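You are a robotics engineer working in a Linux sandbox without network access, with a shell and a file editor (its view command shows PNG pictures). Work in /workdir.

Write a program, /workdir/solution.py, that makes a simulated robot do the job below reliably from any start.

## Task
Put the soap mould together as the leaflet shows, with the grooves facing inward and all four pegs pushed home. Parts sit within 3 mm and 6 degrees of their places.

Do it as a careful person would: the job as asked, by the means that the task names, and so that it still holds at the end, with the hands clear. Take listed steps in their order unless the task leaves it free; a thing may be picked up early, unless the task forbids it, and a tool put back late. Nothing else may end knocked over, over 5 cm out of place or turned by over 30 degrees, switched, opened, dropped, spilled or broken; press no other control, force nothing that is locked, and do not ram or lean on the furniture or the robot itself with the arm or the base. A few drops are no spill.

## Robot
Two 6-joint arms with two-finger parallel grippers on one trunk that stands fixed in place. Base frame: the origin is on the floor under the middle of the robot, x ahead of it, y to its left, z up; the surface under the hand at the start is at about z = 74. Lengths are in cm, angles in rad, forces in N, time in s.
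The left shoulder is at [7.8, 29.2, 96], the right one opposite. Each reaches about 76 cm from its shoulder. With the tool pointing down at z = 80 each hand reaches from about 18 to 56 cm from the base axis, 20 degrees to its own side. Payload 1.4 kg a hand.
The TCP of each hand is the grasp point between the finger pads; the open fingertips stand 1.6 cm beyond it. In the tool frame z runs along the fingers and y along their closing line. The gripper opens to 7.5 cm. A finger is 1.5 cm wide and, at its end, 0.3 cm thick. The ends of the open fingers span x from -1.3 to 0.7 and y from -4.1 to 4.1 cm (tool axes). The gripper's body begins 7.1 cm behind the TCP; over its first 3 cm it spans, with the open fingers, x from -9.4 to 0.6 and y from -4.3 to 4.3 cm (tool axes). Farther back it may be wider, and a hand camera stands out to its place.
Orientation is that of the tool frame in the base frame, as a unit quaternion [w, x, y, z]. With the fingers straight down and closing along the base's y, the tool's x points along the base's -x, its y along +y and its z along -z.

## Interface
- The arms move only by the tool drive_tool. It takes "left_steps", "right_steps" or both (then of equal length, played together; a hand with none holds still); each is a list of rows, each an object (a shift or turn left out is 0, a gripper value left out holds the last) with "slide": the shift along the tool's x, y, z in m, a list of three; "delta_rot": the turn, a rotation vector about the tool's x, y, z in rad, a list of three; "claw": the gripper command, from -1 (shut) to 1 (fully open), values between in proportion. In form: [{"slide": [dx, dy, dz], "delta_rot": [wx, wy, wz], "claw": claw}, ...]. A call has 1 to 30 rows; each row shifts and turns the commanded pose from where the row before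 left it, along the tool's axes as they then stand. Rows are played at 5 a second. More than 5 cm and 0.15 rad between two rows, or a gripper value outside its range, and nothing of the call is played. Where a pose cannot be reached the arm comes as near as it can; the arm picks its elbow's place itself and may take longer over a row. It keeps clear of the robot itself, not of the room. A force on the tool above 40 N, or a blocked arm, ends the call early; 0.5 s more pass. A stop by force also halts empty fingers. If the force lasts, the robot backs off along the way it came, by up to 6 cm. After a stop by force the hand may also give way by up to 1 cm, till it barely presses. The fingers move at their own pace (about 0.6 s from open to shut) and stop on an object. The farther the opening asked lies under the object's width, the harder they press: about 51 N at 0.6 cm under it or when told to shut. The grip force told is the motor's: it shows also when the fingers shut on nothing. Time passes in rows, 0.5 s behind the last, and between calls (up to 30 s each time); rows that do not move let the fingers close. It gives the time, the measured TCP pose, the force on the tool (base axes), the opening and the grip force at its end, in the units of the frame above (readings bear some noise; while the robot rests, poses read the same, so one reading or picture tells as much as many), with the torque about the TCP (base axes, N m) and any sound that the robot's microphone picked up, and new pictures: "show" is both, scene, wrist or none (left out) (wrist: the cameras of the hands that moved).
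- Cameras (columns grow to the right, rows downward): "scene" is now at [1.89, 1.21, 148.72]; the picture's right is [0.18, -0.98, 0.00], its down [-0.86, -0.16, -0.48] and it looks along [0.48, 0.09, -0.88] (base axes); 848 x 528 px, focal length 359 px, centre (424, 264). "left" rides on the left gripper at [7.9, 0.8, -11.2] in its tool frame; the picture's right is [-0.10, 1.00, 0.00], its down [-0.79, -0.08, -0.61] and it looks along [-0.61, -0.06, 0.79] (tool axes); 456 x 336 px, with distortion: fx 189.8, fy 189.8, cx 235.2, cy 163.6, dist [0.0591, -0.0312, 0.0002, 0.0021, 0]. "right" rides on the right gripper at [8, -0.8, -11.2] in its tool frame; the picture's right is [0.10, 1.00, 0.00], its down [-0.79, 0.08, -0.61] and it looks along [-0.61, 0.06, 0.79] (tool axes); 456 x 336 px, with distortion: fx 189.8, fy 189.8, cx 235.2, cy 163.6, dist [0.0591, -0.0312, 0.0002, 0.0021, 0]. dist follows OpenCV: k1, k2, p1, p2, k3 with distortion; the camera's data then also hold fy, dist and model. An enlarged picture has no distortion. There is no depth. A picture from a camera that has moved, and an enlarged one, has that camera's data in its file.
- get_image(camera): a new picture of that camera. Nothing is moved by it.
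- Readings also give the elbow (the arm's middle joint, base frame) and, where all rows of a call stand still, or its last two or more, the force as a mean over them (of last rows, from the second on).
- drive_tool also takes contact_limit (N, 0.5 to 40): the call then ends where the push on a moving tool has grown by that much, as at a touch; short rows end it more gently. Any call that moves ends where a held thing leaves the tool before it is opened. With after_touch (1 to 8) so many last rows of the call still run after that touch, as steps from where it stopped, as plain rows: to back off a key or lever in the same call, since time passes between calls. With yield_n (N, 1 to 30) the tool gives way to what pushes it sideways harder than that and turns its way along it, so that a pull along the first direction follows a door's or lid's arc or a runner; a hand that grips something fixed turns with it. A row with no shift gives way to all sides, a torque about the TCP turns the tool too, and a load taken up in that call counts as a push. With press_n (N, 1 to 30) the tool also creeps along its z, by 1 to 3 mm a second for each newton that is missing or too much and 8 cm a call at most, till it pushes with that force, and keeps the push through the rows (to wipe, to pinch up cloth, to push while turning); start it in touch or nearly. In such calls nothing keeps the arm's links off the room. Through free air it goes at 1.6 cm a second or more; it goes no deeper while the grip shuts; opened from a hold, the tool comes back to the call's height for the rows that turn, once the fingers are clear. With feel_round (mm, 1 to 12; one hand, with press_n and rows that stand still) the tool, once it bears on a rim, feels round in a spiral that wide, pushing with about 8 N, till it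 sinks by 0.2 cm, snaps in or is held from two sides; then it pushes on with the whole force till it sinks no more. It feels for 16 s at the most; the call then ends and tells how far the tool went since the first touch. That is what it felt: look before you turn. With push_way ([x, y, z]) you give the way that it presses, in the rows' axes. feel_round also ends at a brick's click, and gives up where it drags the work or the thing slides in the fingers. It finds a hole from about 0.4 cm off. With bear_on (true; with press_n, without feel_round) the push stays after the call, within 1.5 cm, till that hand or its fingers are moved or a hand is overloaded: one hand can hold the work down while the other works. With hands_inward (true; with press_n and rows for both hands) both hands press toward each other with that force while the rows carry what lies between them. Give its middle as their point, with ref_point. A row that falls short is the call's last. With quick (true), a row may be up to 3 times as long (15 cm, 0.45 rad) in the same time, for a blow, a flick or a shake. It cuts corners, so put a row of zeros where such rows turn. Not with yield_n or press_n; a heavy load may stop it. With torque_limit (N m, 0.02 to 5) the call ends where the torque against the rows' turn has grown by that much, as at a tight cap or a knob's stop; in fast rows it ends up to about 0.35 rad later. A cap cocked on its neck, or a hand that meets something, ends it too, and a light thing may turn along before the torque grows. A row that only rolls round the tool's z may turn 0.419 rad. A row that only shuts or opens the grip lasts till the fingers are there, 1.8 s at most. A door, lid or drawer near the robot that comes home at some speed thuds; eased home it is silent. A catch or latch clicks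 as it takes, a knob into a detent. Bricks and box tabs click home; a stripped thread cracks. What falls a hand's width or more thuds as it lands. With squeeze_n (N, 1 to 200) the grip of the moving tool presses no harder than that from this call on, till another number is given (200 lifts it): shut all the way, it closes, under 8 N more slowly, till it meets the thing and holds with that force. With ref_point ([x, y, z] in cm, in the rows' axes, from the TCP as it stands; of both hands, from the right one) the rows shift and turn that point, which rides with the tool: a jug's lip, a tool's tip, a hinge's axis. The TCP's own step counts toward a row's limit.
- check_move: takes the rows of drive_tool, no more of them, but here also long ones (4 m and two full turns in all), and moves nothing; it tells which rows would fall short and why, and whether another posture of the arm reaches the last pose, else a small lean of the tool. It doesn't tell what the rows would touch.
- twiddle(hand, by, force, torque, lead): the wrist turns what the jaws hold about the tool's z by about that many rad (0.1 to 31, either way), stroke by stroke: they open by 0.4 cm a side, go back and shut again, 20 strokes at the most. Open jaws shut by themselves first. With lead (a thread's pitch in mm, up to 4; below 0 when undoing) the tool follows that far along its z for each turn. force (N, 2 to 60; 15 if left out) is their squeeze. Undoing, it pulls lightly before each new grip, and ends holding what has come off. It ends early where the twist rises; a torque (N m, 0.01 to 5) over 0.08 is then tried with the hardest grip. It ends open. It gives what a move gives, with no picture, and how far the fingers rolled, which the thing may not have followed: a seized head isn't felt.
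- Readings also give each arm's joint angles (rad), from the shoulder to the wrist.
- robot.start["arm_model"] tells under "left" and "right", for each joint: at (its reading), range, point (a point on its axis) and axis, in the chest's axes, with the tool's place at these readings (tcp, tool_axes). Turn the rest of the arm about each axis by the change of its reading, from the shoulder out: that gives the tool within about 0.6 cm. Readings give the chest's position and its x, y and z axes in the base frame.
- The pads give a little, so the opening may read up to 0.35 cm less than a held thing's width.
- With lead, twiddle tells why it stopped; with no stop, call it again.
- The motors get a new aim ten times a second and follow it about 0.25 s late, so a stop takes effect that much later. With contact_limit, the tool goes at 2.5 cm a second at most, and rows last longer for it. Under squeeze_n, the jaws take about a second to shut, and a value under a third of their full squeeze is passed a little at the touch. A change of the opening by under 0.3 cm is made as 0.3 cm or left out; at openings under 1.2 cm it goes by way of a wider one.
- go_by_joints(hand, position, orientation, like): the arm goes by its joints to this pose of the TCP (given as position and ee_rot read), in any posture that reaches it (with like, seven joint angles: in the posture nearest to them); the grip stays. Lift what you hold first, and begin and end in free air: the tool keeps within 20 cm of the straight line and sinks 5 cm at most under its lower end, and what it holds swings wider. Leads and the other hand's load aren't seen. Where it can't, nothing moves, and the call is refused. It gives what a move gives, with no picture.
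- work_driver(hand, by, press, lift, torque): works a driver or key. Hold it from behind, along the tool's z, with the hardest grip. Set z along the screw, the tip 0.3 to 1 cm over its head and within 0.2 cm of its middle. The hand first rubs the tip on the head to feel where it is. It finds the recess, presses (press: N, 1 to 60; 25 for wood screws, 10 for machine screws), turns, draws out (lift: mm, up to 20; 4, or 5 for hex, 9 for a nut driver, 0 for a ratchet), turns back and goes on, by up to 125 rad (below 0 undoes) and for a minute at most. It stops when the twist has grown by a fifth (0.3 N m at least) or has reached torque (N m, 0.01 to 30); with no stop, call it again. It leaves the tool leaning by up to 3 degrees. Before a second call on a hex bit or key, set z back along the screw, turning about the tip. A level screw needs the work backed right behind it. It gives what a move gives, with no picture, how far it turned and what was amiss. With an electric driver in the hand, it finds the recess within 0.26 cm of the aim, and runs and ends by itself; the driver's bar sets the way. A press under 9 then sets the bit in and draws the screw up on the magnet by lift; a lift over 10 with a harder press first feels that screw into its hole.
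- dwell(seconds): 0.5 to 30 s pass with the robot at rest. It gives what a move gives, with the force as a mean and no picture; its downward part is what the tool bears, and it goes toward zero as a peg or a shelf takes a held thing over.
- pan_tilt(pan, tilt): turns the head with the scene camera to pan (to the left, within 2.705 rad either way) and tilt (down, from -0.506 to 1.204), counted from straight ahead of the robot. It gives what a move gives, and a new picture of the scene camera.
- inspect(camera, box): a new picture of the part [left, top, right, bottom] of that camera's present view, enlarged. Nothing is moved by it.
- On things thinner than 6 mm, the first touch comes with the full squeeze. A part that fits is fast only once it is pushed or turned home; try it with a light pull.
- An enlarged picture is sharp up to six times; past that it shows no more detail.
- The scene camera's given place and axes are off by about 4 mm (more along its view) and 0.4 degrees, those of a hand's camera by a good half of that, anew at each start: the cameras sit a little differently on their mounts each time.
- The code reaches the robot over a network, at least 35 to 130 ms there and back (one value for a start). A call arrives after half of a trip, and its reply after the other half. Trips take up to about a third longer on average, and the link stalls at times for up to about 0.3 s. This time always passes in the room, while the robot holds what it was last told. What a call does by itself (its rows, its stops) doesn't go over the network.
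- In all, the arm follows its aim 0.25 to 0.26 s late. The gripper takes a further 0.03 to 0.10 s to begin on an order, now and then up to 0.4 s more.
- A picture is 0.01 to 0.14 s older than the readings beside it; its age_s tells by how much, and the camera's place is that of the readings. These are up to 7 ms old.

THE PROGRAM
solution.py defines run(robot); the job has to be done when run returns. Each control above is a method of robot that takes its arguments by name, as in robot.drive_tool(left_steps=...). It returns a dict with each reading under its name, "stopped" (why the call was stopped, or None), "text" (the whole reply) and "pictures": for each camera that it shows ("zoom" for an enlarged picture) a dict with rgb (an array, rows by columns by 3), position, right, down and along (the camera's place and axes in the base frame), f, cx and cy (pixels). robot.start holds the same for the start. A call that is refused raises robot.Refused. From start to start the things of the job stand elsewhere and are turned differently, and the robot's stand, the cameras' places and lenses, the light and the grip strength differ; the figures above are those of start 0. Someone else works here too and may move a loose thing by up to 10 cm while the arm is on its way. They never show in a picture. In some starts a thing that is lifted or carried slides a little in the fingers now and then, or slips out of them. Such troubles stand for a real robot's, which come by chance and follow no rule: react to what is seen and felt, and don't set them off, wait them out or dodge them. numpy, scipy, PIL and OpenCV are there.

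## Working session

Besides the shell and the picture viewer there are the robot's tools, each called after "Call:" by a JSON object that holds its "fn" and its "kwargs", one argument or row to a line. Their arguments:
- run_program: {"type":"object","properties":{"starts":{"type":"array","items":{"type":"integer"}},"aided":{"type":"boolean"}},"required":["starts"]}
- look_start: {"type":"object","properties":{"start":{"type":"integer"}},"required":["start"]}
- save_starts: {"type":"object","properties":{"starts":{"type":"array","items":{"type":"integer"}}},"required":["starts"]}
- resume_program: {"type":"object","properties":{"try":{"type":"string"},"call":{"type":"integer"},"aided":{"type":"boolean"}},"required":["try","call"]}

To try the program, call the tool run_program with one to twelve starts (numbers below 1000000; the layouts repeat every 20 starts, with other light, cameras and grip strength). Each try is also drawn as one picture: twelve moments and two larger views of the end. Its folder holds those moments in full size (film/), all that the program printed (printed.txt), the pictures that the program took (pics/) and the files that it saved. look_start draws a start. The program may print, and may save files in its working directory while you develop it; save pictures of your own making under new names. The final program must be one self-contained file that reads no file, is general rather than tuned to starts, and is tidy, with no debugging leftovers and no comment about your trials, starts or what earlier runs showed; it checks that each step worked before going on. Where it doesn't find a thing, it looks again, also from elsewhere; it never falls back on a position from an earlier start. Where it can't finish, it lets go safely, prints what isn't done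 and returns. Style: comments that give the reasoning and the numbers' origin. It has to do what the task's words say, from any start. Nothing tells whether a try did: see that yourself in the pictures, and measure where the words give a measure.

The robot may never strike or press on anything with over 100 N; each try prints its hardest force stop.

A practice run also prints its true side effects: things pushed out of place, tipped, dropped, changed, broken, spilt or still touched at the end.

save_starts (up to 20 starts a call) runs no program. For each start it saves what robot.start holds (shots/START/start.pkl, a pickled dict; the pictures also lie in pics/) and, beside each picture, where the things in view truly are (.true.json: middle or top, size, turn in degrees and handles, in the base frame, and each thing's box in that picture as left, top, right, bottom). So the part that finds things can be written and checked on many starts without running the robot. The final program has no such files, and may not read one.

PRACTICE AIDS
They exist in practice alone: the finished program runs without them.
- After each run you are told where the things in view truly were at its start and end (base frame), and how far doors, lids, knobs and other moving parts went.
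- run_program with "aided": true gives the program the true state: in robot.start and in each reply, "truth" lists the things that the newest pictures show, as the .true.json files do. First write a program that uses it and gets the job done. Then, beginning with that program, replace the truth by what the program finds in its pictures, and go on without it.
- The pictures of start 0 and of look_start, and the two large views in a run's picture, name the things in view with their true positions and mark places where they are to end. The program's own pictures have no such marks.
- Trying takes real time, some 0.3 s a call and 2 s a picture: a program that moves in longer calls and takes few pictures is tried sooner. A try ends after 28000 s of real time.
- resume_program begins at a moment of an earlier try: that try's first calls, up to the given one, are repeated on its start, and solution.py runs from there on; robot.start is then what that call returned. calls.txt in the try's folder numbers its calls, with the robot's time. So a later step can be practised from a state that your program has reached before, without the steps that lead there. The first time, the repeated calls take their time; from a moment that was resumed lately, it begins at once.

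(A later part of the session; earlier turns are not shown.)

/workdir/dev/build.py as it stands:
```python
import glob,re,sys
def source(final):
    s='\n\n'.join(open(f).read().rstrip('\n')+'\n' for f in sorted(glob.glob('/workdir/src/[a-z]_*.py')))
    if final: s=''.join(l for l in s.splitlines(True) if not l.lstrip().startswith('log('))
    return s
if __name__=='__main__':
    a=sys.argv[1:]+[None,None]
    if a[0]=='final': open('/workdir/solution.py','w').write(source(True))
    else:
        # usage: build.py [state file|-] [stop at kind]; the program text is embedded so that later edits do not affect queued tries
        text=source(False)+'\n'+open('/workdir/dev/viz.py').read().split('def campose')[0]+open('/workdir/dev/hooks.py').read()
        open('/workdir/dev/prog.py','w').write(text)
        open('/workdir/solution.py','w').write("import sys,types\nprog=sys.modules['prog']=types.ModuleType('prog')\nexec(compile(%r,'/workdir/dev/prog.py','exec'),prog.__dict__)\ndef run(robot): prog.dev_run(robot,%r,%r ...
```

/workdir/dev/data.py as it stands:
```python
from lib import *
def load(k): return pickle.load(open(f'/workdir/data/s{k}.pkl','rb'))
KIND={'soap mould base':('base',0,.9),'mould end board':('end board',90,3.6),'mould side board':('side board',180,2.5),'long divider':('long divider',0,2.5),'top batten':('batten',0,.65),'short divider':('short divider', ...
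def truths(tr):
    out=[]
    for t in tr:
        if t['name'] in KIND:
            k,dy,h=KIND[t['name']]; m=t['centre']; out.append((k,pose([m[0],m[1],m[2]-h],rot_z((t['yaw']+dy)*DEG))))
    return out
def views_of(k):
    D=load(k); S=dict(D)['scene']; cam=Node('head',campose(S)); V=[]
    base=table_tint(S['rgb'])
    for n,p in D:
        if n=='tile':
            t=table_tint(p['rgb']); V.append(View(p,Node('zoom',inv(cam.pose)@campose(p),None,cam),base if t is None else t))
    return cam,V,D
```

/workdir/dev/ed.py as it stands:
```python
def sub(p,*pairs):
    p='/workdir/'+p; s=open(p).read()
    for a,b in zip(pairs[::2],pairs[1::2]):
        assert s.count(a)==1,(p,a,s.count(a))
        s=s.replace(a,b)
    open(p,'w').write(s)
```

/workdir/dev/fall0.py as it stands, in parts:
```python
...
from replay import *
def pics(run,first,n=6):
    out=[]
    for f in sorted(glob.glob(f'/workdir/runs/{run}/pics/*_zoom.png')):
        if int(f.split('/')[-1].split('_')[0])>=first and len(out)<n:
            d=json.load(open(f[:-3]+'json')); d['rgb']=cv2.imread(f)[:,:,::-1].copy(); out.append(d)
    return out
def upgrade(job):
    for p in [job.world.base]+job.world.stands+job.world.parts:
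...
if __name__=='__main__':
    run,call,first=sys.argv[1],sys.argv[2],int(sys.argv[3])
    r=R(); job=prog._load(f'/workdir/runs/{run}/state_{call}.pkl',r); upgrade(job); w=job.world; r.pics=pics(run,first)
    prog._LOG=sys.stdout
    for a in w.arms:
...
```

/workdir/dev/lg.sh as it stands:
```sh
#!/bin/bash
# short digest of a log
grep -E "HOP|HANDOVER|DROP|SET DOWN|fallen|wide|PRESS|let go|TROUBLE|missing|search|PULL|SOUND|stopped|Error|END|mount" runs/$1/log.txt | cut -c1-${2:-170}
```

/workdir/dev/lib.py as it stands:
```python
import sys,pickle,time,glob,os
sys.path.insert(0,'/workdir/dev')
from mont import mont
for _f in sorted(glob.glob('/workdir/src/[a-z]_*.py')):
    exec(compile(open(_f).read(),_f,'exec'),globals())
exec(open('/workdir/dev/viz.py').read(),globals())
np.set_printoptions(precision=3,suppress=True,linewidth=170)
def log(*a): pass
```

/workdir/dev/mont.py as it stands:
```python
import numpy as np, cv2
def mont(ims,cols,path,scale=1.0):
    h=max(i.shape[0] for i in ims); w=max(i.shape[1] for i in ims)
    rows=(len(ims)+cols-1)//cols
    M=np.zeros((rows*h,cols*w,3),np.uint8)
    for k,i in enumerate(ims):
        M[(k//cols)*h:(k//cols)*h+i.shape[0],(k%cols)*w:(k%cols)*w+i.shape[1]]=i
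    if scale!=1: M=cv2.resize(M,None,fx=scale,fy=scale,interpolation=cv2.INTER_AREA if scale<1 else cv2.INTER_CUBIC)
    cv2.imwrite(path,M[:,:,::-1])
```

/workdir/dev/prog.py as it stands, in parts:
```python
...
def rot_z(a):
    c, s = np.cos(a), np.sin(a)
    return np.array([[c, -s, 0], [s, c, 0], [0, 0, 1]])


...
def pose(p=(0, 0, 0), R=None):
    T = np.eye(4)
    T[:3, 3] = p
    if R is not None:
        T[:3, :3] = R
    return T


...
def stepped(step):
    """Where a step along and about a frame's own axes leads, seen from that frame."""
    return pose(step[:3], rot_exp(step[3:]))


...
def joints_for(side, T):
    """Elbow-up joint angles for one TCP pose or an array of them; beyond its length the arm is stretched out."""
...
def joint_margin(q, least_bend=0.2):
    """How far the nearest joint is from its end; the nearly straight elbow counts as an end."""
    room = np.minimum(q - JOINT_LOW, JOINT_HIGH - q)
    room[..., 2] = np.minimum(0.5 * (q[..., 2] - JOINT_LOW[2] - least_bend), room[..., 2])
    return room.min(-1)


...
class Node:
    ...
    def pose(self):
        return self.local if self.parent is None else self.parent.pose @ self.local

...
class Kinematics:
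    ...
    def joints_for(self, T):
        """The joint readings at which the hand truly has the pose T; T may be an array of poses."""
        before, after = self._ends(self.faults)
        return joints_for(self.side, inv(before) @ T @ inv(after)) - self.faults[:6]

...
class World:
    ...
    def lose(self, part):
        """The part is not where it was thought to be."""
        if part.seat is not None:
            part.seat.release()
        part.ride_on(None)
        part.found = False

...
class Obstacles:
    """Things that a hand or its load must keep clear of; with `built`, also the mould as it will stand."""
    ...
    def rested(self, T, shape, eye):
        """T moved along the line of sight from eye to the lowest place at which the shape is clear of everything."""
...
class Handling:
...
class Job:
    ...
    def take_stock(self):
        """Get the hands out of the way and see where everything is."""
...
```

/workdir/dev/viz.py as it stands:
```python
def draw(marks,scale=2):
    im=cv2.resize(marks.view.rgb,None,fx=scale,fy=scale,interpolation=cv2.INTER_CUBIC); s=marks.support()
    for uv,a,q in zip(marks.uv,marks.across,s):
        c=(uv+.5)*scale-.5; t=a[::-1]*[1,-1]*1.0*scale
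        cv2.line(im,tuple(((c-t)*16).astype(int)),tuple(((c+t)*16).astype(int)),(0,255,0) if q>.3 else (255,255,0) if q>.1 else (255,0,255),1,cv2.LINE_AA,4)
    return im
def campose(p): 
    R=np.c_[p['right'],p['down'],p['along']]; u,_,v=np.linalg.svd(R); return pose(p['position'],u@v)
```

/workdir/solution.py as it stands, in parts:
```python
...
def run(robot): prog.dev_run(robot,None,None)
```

```bash
cd /workdir && cat > dev/ghost.py <<'EOF'
# dry run of the whole job with a perfect robot and blank pictures; catches slips in the control flow
import sys; sys.path.insert(0,'/workdir/dev')
import lib,traceback
from fake import *
lib._tb=traceback
def say(*a):
    if isinstance(a[0],str) and a[0].split()[0] in('HOP','HANDOVER','TROUBLE','SET','PRESS','PULL'): print(*[f'{x:.1f}' if isinstance(x,float) else x for x in a],flush=True)
lib.log=say
class Ghost(Fake):
    Refused=KeyError; blank=False; width={'left':0,'right':0}
    def __init__(s,k):
        super().__init__(k); s.r={k:v for k,v in s.start.items() if k!='pictures'}; s.r['stopped']=None
    def drive_tool(s,left_steps=None,right_steps=None,**k):
        side='left' if left_steps else 'right'; w,x,y,z=s.r[side+'_ee_rot']; T=pose(s.r[side+'_position'],Rotation.from_quat([x,y,z,w]).as_matrix())
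        rows=left_steps or right_steps; assert len(rows)<=30
        for row in rows:
            assert np.linalg.norm(row['slide'])<=0.05 and np.linalg.norm(row['delta_rot'])<=0.15
            T=T@stepped(np.r_[np.array(row['slide'])*100,row['delta_rot']])
            if joint_margin(joints_for(side,T),0.0)<-0.011: print('  out of reach',side,joints_for(side,T))
            if 'claw' in row: s.r[side+'_finger_gap']=max((row['claw']+1)/2*7.5,s.width[side]-0.05)
        x,y,z,w=Rotation.from_matrix(T[:3,:3]).as_quat(); s.r[side+'_ee_rot']=[w,x,y,z]; s.r[side+'_position']=T[:3,3]; return dict(s.r)
    def inspect(s,camera,box):
        if not s.blank: return super().inspect(camera,box)
        arm=next((a for a in s.J.world.arms if a.side==camera),None); T=s.J.world.head.pose if arm is None else arm.reading@arm.mount
        return {'pictures':{'zoom':dict(rgb=np.full((84,114,3),100,np.uint8),f=45,cx=57,cy=42,position=T[:3,3],right=T[:3,0],down=T[:3,1],along=T[:3,2])}}
Fit._round=(lambda f: lambda s,*a: None if G.blank else f(s,*a))(Fit._round)
Fit.support=(lambda f: lambda s,*a,**k: (0.6,100) if G.blank else f(s,*a,**k))(Fit.support)
def seize(s,hop,f=Handling.seize): G.width[hop.arm.side]=hop.grip.width; f(s,hop)
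Handling.seize=seize
for k in map(int,sys.argv[1].split(',')):
    G=Ghost(k); G.J=J=Job(G); J.take_stock(); G.blank=True; W=J.world; W.survey=lambda:None; print('== layout',k)
    for a in sys.argv[2:]:
        name,x,y,yaw,roll=a.split(','); p=next(p for p in W.parts if p.name==name); W.lose(p); p.found=p.fallen=True
        p.pose=Obstacles(W,[p]).rested(pose([float(x),float(y),80],rot_z(float(yaw)*DEG)@(rot_y if p.kind=='peg' else rot_x)(float(roll)*DEG)),p.shape,np.array([float(x),float(y),1e4]))
    J.run()
EOF
cd dev; time python ghost.py 0 "side board 1,45,-42,10,90" "peg 1,40,-5,60,90" "short divider 1,28,-8,-70,-90" "batten 1,28,45,80,90" 2>&1 | cut -c1-190 | head -70
```

```text
== layout 0
HOP end board 1 right at 0, heading 180, pitch 20 -> a free place at (33, 15) 8.3 2
HOP end board 1 left at 0, heading 0, pitch 10 -> end board at (-13, 0) 4.0 1
HOP end board 2 right at 0, heading 180, pitch 15 -> end board at (13, 0) 4.0 1
HOP side board 2 left at -2, heading 0, pitch 0 -> side board at (0, -8) 7.4 1
HANDOVER side board 1 0.3 right flat at 4, heading 180, pitch 0 -> at -2, heading 0, pitch 20 0.0 0.9 [39.  0. 92.] 150.0 60.0
HOP side board 1 left at -2, heading 0, pitch 20 -> side board at (0, 8) 4.2 1
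HOP peg 2 right at 0, heading 0, pitch 20 -> peg at (13, -9) 8.2 2
HOP peg 2 left at 0, heading 0, pitch 10 -> peg at (-13, 9) 4.0 1
HOP peg 3 right at 0, heading 0, pitch 40 -> peg at (-13, -9) 7.7 1
HOP peg 4 right at 0, heading 0, pitch 30 -> peg at (13, 9) 4.8 1
HANDOVER peg 1 0.3 left flat at -1, heading 0, pitch 0 -> at 0, heading 0, pitch 10 0.0 0.5 [39.  0. 92.] -105.0 30.0
HOP peg 1 right at 0, heading 0, pitch 10 -> peg at (13, -9) 4.0 1
HOP long divider 1 left at 0, heading 0, pitch 15 -> long divider at (0, -3) 4.0 1
HOP long divider 2 left at 1, heading 0, pitch 15 -> long divider at (0, 3) 4.1 1
HOP short divider 2 right at 0, heading 0, pitch 25 -> short divider at (7, 0) 8.4 2
HOP short divider 2 left at 0, heading 0, pitch 10 -> short divider at (-7, 0) 4.0 1
HOP short divider 3 right at -1, heading 0, pitch 45 -> short divider at (-2, 0) 7.5 1
HOP short divider 4 right at 0, heading 0, pitch 35 -> short divider at (2, 0) 5.3 1
HANDOVER short divider 1 0.3 right flat at 4, heading 180, pitch 0 -> at 0, heading 0, pitch 10 180.0 0.5 [39.  0. 92.] 0.0 30.0
HOP short divider 1 left at 0, heading 0, pitch 10 -> short divider at (7, 0) 4.0 1
HANDOVER batten 1 0.3 left flat at -3, heading 180, pitch 15 -> at -2, heading 0, pitch 10 180.0 0.5 [46. 12. 92.] 0.0 60.0
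HOP batten 1 right at -2, heading 0, pitch 10 -> a free place at (27, -12) 8.1 2
HOP batten 1 left at 0, heading 0, pitch 10 -> batten at (0, -5) 4.0 1
Trouble: no batten can be brought to its place
TROUBLE no batten can be brought to its place 
Trouble: no batten can be brought to its place
TROUBLE no batten can be brought to its place 
Trouble: no batten can be brought to its place
TROUBLE no batten can be brought to its place 
Trouble: no batten can be brought to its place
TROUBLE no batten can be brought to its place 
Trouble: no batten can be brought to its place
TROUBLE no batten can be brought to its place 
Trouble: no batten can be brought to its place
TROUBLE no batten can be brought to its place 
Not done: batten at (0, 5)
real	0m42.200s
user	0m45.635s
sys	0m1.055s
```

```bash
cd /workdir && python dev/build.py -
```

```text
(no output)
```

Call:
{"fn": "run_program", "kwargs": {
  "starts": [33,34]
}}

```text
start 33: the program ran to its end; ended at 371 s after 342 calls; force stops 0; side effects: none; picture: runs/020_start33/film.png
truly, at the start (base frame, cm): soap mould base middle [40.5, 22.0, 74.9], turned 87.0 degrees; mould end board middle [53.6, 0.3, 77.6], turned -81.0 degrees; mould side board middle [48.2, 42.0, 76.5], turned 3.0 degrees; long divider middle [43.2, 53.8, 77.1], turned -1.0 degrees; top batten middle [62.2, 20.2, 74.6], turned -85.0 degrees; mould end board middle [37.8, -6.6, 77.6], turned -97.0 degrees; mould side board middle [45.8, 47.6, 76.5], turned -5.0 degrees; long divider middle [43.3, 58.0, 77.1], turned -1.0 degrees; top batten middle [54.3, 67.8, 74.6], turned 172.0 degrees; short divider middle [38.3, -15.4, 77.1], turned -93.0 degrees; mould peg middle [58.9, -7.1, 78.2], turned -121.0 degrees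; short divider middle [38.1, -19.1, 77.1], turned -93.0 degrees; mould peg middle [57.0, -10.3, 78.2], turned -121.0 degrees; short divider middle [37.9, -22.8, 77.1], turned -93.0 degrees; mould peg middle [55.1, -13.5, 78.2], turned -121.0 degrees; short divider middle [37.8, -26.5, 77.1], turned -93.0 degrees
truly, at the end (base frame, cm): soap mould base middle [38.8, 22.1, 74.9], turned 88.0 degrees; mould end board middle [38.3, 9.2, 78.8], turned -92.0 degrees; mould side board middle [48.6, 40.5, 75.8], turned 2.0 degrees; long divider middle [43.2, 53.8, 77.1], turned -1.0 degrees; top batten middle [57.5, 19.7, 74.6], turned -82.0 degrees; mould end board middle [39.4, 35.0, 78.8], turned 88.0 degrees; mould side board middle [30.7, 22.5, 78.3], turned 88.0 degrees; long divider middle [43.3, 58.0, 77.1], turned -1.0 degrees; top batten middle [54.3, 67.8, 74.6], turned 172.0 degrees; short divider middle [38.3, -15.4, 77.1], turned -93.0 degrees; mould peg middle [58.9, -7.1, 78.2], turned -121.0 degrees; short divider middle [38.1, -19.1, 77.1], turned -93.0 degrees; mould peg middle [57.0, -10.3, 78.2], turned -121.0 degrees; short divider middle [37.9, -22.8, 77.1], turned -93.0 degrees; mould peg middle [55.1, -13.5, 78.2], turned -121.0 degrees; short divider middle [37.8, -26.5, 77.1], turned -93.0 degrees
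Trouble: the end board 1 is no longer in the right hand
Trouble: the side board 2 is no longer in the left hand
Trouble: the side board 2 is not where it was
Trouble: the fingers closed to 0.0 cm on the side board 2
Trouble: the side board 2 is not where it was
Trouble: the side board 2 is not where it was
Not done: side board at (0, -8), peg at (-13, -9), peg at (-13, 9), peg at (13, -9), peg at (13, 9), long divider at (0, -3), long divider at (0, 3), short divider at (-7, 0), short divider at (-2, 0), short divider at (2, 0), short divider at (7, 0), batten at (0, -5), batten at (0, 5)

start 34: the program ran to its end; ended at 382 s after 283 calls; force stops 0; side effects: none; picture: runs/020_start34/film.png
truly, at the start (base frame, cm): soap mould base middle [43.6, 20.7, 74.9], turned -101.0 degrees; mould end board middle [62.1, -10.3, 77.6], turned 13.0 degrees; mould side board middle [46.4, 42.3, 76.5], turned 0.0 degrees; long divider middle [46.6, 52.6, 77.1], turned 9.0 degrees; top batten middle [63.9, 24.3, 74.6], turned -100.0 degrees; mould end board middle [40.2, -4.4, 77.6], turned -92.0 degrees; mould side board middle [47.7, 46.9, 76.5], turned 0.0 degrees; long divider middle [46.0, 56.7, 77.1], turned 9.0 degrees; top batten middle [50.4, 69.1, 74.6], turned -24.0 degrees; short divider middle [35.1, -12.3, 77.1], turned -77.0 degrees; mould peg middle [52.4, -16.5, 78.2], turned -76.0 degrees; short divider middle [35.9, -15.9, 77.1], turned -77.0 degrees; mould peg middle [53.3, -20.1, 78.2], turned -76.0 degrees; short divider middle [36.8, -19.5, 77.1], turned -77.0 degrees; mould peg middle [54.2, -23.7, 78.2], turned -76.0 degrees; short divider middle [37.6, -23.1, 77.1], turned -77.0 degrees
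truly, at the end (base frame, cm): soap mould base middle [39.5, 21.6, 74.9], turned -101.0 degrees; mould end board middle [37.0, 8.9, 78.8], turned -101.0 degrees; mould side board middle [46.4, 42.3, 76.5], turned 0.0 degrees; long divider middle [46.6, 52.6, 77.1], turned 9.0 degrees; top batten middle [55.1, 25.6, 74.6], turned -100.0 degrees; mould end board middle [-6.6, 19.3, 5.5], turned -80.0 degrees; mould side board middle [47.7, 46.9, 76.5], turned 0.0 degrees; long divider middle [46.0, 56.7, 77.1], turned 9.0 degrees; top batten middle [48.2, 62.1, 74.6], turned -9.0 degrees; short divider middle [35.1, -12.3, 77.1], turned -77.0 degrees; mould peg middle [52.4, -16.5, 78.2], turned -76.0 degrees; short divider middle [35.9, -15.9, 77.1], turned -77.0 degrees; mould peg middle [53.3, -20.1, 78.2], turned -76.0 degrees; short divider middle [36.8, -19.5, 77.1], turned -77.0 degrees; mould peg middle [54.2, -23.7, 78.2], turned -76.0 degrees; short divider middle [37.6, -23.1, 77.1], turned -77.0 degrees
Trouble: the batten 2 is not where it should have slid to
Trouble: the end board 1 is no longer in the left hand
Trouble: no end board can be brought to its place
Trouble: no end board can be brought to its place
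Trouble: no end board can be brought to its place
Trouble: no end board can be brought to its place
Not done: end board at (13, 0), side board at (0, -8), side board at (0, 8), peg at (-13, -9), peg at (-13, 9), peg at (13, -9), peg at (13, 9), long divider at (0, -3), long divider at (0, 3), short divider at (-7, 0), short divider at (-2, 0), short divider at (2, 0), short divider at (7, 0), batten at (0, -5), batten at (0, 5)
```

```bash
cd /workdir && for r in 020_start33 020_start34; do echo == $r; dev/lg.sh $r 170 | awk 'NR>12' | head -40; done
```

```text
== 020_start33
  53 PULL base left 15.00 2.50
  78 PULL batten 2 left -6 40.00 5.50 6.29
 100 HOP end board 1 right at 0, heading 180, pitch 10 -> a free place at (27, -12) 8.00 2
 122 DROP end board 1
 124 TROUBLE the end board 1 is no longer in the right hand 
 138 fallen 61/0.56 61/0.56 57/0.42 57/0.42 19/0.33
 138 search end board 1 0.56 True [37.55 -2.37 74.90] 15.59 78.47
 139 HOP end board 1 right at -5, heading 240, pitch 50 -> a free place at (33, 21) 16.60 2
 182 let go end board 1 [ 0.01 -0.36  0.00 |-0.0  0.0 -0.5]
 182 HOP end board 1 left at 0, heading 0, pitch 5 -> end board at (13, 0) 4.05 1
 241 let go end board 1 [-0.04 -0.01  0.01 |-0.1  0.0 -0.1]
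 242 HOP end board 2 right at -2, heading 180, pitch 25 -> end board at (-13, 0) 4.63 1
 301 let go end board 2 [ 0.02 -0.00  0.01 |-0.0  0.1  0.1]
 316 HOP side board 1 left at 0, heading 0, pitch 5 -> side board at (0, 8) 4.07 1
 368 let go side board 1 [-0.04  0.01  0.00 | 0.6 -0.1 -0.0]
 368 HOP side board 2 left at 0, heading 0, pitch 10 -> side board at (0, -8) 4.00 1
 384 DROP side board 2
 386 TROUBLE the side board 2 is no longer in the left hand 
 401 fallen 67/0.35 20/0.24 28/0.28 29/0.24 30/0.28
 401 search side board 2 0.35 True [45.52 39.66 79.87] -175.41 68.79
 409 HOP side board 2 left at -8, heading 0, pitch 20 -> side board at (0, -8) 8.22 1
 415 missing side board 2 0.09 64 look 55
 415 TROUBLE the side board 2 is not where it was 
 427 HOP side board 2 left at -8, heading 0, pitch 25 -> side board at (0, -8) 8.36 1
 444 TROUBLE the fingers closed to 0.0 cm on the side board 2 
 459 fallen 30/0.24 70/0.35 40/0.31 20/0.26 21/0.23
 459 search side board 2 0.35 True [45.52 39.66 79.87] -175.41 68.80
 466 HOP side board 2 left at -8, heading 0, pitch 30 -> side board at (0, -8) 8.64 1
 472 missing side board 2 0.15 84 look 61
 472 TROUBLE the side board 2 is not where it was 
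 483 HOP side board 2 left at -8, heading 0, pitch 35 -> side board at (0, -8) 9.00 1
 488 missing side board 2 0.16 84 look 62
 488 TROUBLE the side board 2 is not where it was 
 492 END 342
== 020_start34
  53 PULL base left 15.00 5.00
  85 PULL batten 1 left 0 30.00 9.00 4.99
 111 PULL batten 2 left -9 25.00 9.00 4.79
 136 TROUBLE the batten 2 is not where it should have slid to 
 145 search batten 2 0.64 False [47.48 61.97 74.00] -9.15 0.00
 147 HOP end board 1 left at 0, heading 180, pitch 15 -> a free place at (33, 24) 8.04 2
 190 let go end board 1 [-0.03 -0.01  0.00 | 0.0  0.0  0.2]
 190 HOP end board 1 left at 0, heading 0, pitch 10 -> end board at (13, 0) 4.00 1
 208 DROP end board 1
 210    SOUND heard thud
 210 TROUBLE the end board 1 is no longer in the left hand 
 229 fallen -57/0.01 -56/0.06 -21/0.12 -81/0.06 -39/0.09
 229 search end board 1 0.12 False [30.37 24.05 84.15] -89.72 29.21
 231 HOP end board 2 right at -5, heading 90, pitch 30 -> a free place at (39, -42) 15.08 2
 287 let go end board 2 [ 0.02  0.20  0.00 |-0.0 -0.0  0.1]
 287 HOP end board 2 right at 0, heading 180, pitch 15 -> end board at (-13, 0) 4.07 1
 342 let go end board 2 [ 0.03 -0.01  0.02 | 0.0  0.1  0.1]
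 366 fallen 1/0.21 0/0.21 -0/0.00 -12/0.07 -3/0.16
 366 search end board 1 0.21 True [30.37 24.05 84.15] -89.72 29.21
 380 fallen -0/0.00 -3/0.06 -4/0.07 -4/0.04 -4/0.05
 380 search end board 1 0.15 False [30.37 24.05 84.15] -89.72 29.21
 392 fallen 12/0.40 13/0.40 9/0.32 9/0.32 8/0.31
 392 search end board 1 0.40 True [61.11 83.48 77.50] -179.56 116.69
 392 TROUBLE no end board can be brought to its place 
 412 fallen -16/0.10 -22/0.12 -60/0.09 -39/0.09 -11/0.10
 412 search end board 1 0.10 False [61.23 83.68 77.86] -179.67 115.40
 436 fallen -1/0.19 -0/0.19 -0/0.00 -13/0.07 -10/0.08
 436 search end board 1 0.15 False [61.23 83.68 77.86] -179.67 115.40
 448 fallen -0/0.00 -2/0.07 -3/0.05 -3/0.06 -4/0.06
 448 search end board 1 0.15 False [61.23 83.68 77.86] -179.67 115.40
 460 fallen 14/0.41 12/0.40 10/0.35 9/0.33 9/0.33
 460 search end board 1 0.41 True [61.41 83.49 77.43] 179.99 116.34
 460 TROUBLE no end board can be brought to its place 
 479 fallen -16/0.10 -22/0.12 -82/0.06 -41/0.09 -10/0.11
 479 search end board 1 0.11 False [61.31 83.78 77.77] 179.73 115.34
 501 fallen 1/0.22 1/0.22 0/0.21 -0/0.20 -0/0.00
 501 search end board 1 0.22 False [61.31 83.78 77.77] 179.73 115.34
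 513 fallen -0/0.00 -3/0.07 -3/0.04 -3/0.07 -4/0.06
 513 search end board 1 0.15 False [61.31 83.78 77.77] 179.73 115.34
 524 fallen 14/0.42 13/0.41 11/0.35 9/0.34 8/0.32
```

```bash
cd /workdir && grep -n "STATE" runs/020_start33/log.txt | tail -12 | cut -c1-80; cat > dev/callmap.py <<'EOF'
import sys,glob
# first zoom picture taken after program call N
run,n=sys.argv[1],int(sys.argv[2])
print(open(f'/workdir/runs/{run}/calls.txt').read().splitlines()[n-1:n+10])
EOF
python dev/callmap.py 020_start33 270; ls runs/020_start33/pics | awk -F_ '$1>=268 && $1<=290' | grep png | tr '\n' ' '
```

```text
138: 241 STATE 152 open ['end board at (-13, 0)'] 1
170: 301 STATE 201 open ['side board at (0, -8)'] 2
174: 316 STATE 213 open ['side board at (0, -8)'] 2
205: 368 STATE 255 open ['side board at (0, -8)'] 1
220: 386 STATE 269 open ['side board at (0, -8)'] 1
229: 409 STATE 281 open ['side board at (0, -8)'] 1
234: 415 STATE 284 open ['side board at (0, -8)'] 1
239: 426 STATE 295 open ['side board at (0, -8)'] 1
255: 444 STATE 313 open ['side board at (0, -8)'] 1
263: 466 STATE 324 open ['side board at (0, -8)'] 1
268: 472 STATE 327 open ['side board at (0, -8)'] 1
273: 483 STATE 338 open ['side board at (0, -8)'] 1
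['270 289.6 s drive_tool', '271 293.8 s drive_tool', '272 293.9 s inspect', '273 294.1 s inspect', '274 294.2 s inspect', '275 294.3 s inspect', '276 294.4 s inspect', '277 294.5 s inspect', '278 302.2 s inspect', '279 302.3 s inspect', '280 302.4 s inspect']
268_zoom.png 269_zoom.png 271_zoom.png 272_zoom.png 273_zoom.png 275_zoom.png 276_zoom.png 277_zoom.png 281_zoom.png 282_zoom.png 285_zoom.png 286_zoom.png 288_zoom.png 289_zoom.png 
```

```bash
cd /workdir && python - <<'EOF'
import sys; sys.path.insert(0,'dev')
from ed import sub
sub('dev/fall0.py','''def pics(run,first,n=6):
    out=[]
    for f in sorted(glob.glob(f'/workdir/runs/{run}/pics/*_zoom.png')):
        if int(f.split('/')[-1].split('_')[0])>=first and len(out)<n:
            d=json.load(open(f[:-3]+'json')); d['rgb']=cv2.imread(f)[:,:,::-1].copy(); out.append(d)
    return out
''','''def pics(run,call,n=6):
    """the first n enlarged pictures after that call"""
    before=sum('inspect' in l for l in open(f'/workdir/runs/{run}/calls.txt').read().splitlines()[:int(call)]); out=[]
    for f in sorted(glob.glob(f'/workdir/runs/{run}/pics/*_zoom.png'),key=lambda f:int(f.split('/')[-1].split('_')[0]))[before:before+n]:
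        d=json.load(open(f[:-3]+'json')); d['rgb']=cv2.imread(f)[:,:,::-1].copy(); out.append(d)
    return out
''',"run,call,first=sys.argv[1],sys.argv[2],int(sys.argv[3])","run,call=sys.argv[1],sys.argv[2]","pics(run,first)\n    prog","pics(run,call)\n    prog")
EOF
python dev/fall0.py 020_start33 269
```

```text
   7 fallen 67/0.35 20/0.24 28/0.28 29/0.24 30/0.28
   7 in seat? side board at (0, -8) 0.06 616
   7 search side board 2 0.35 True [45.52 39.66 79.87] -175.41 68.79
survey 7.276021718978882
route 1 0.2805354595184326
0.3 True 1.384791612625122 [('left', [(0.1, 'flat at 0, heading 0, pitch 15'), (0.2, 'flat at -2, heading 0, pitch 15'), (0.4, 'flat at -4, heading 0, pitch 15')]), ('right', [])]
left flat at 4, heading 0, pitch 15 -> at 0, heading 0, pitch 0 0.0 0.5637755102040818 [46. 12. 92.] 180.0 59.99999999999999
```

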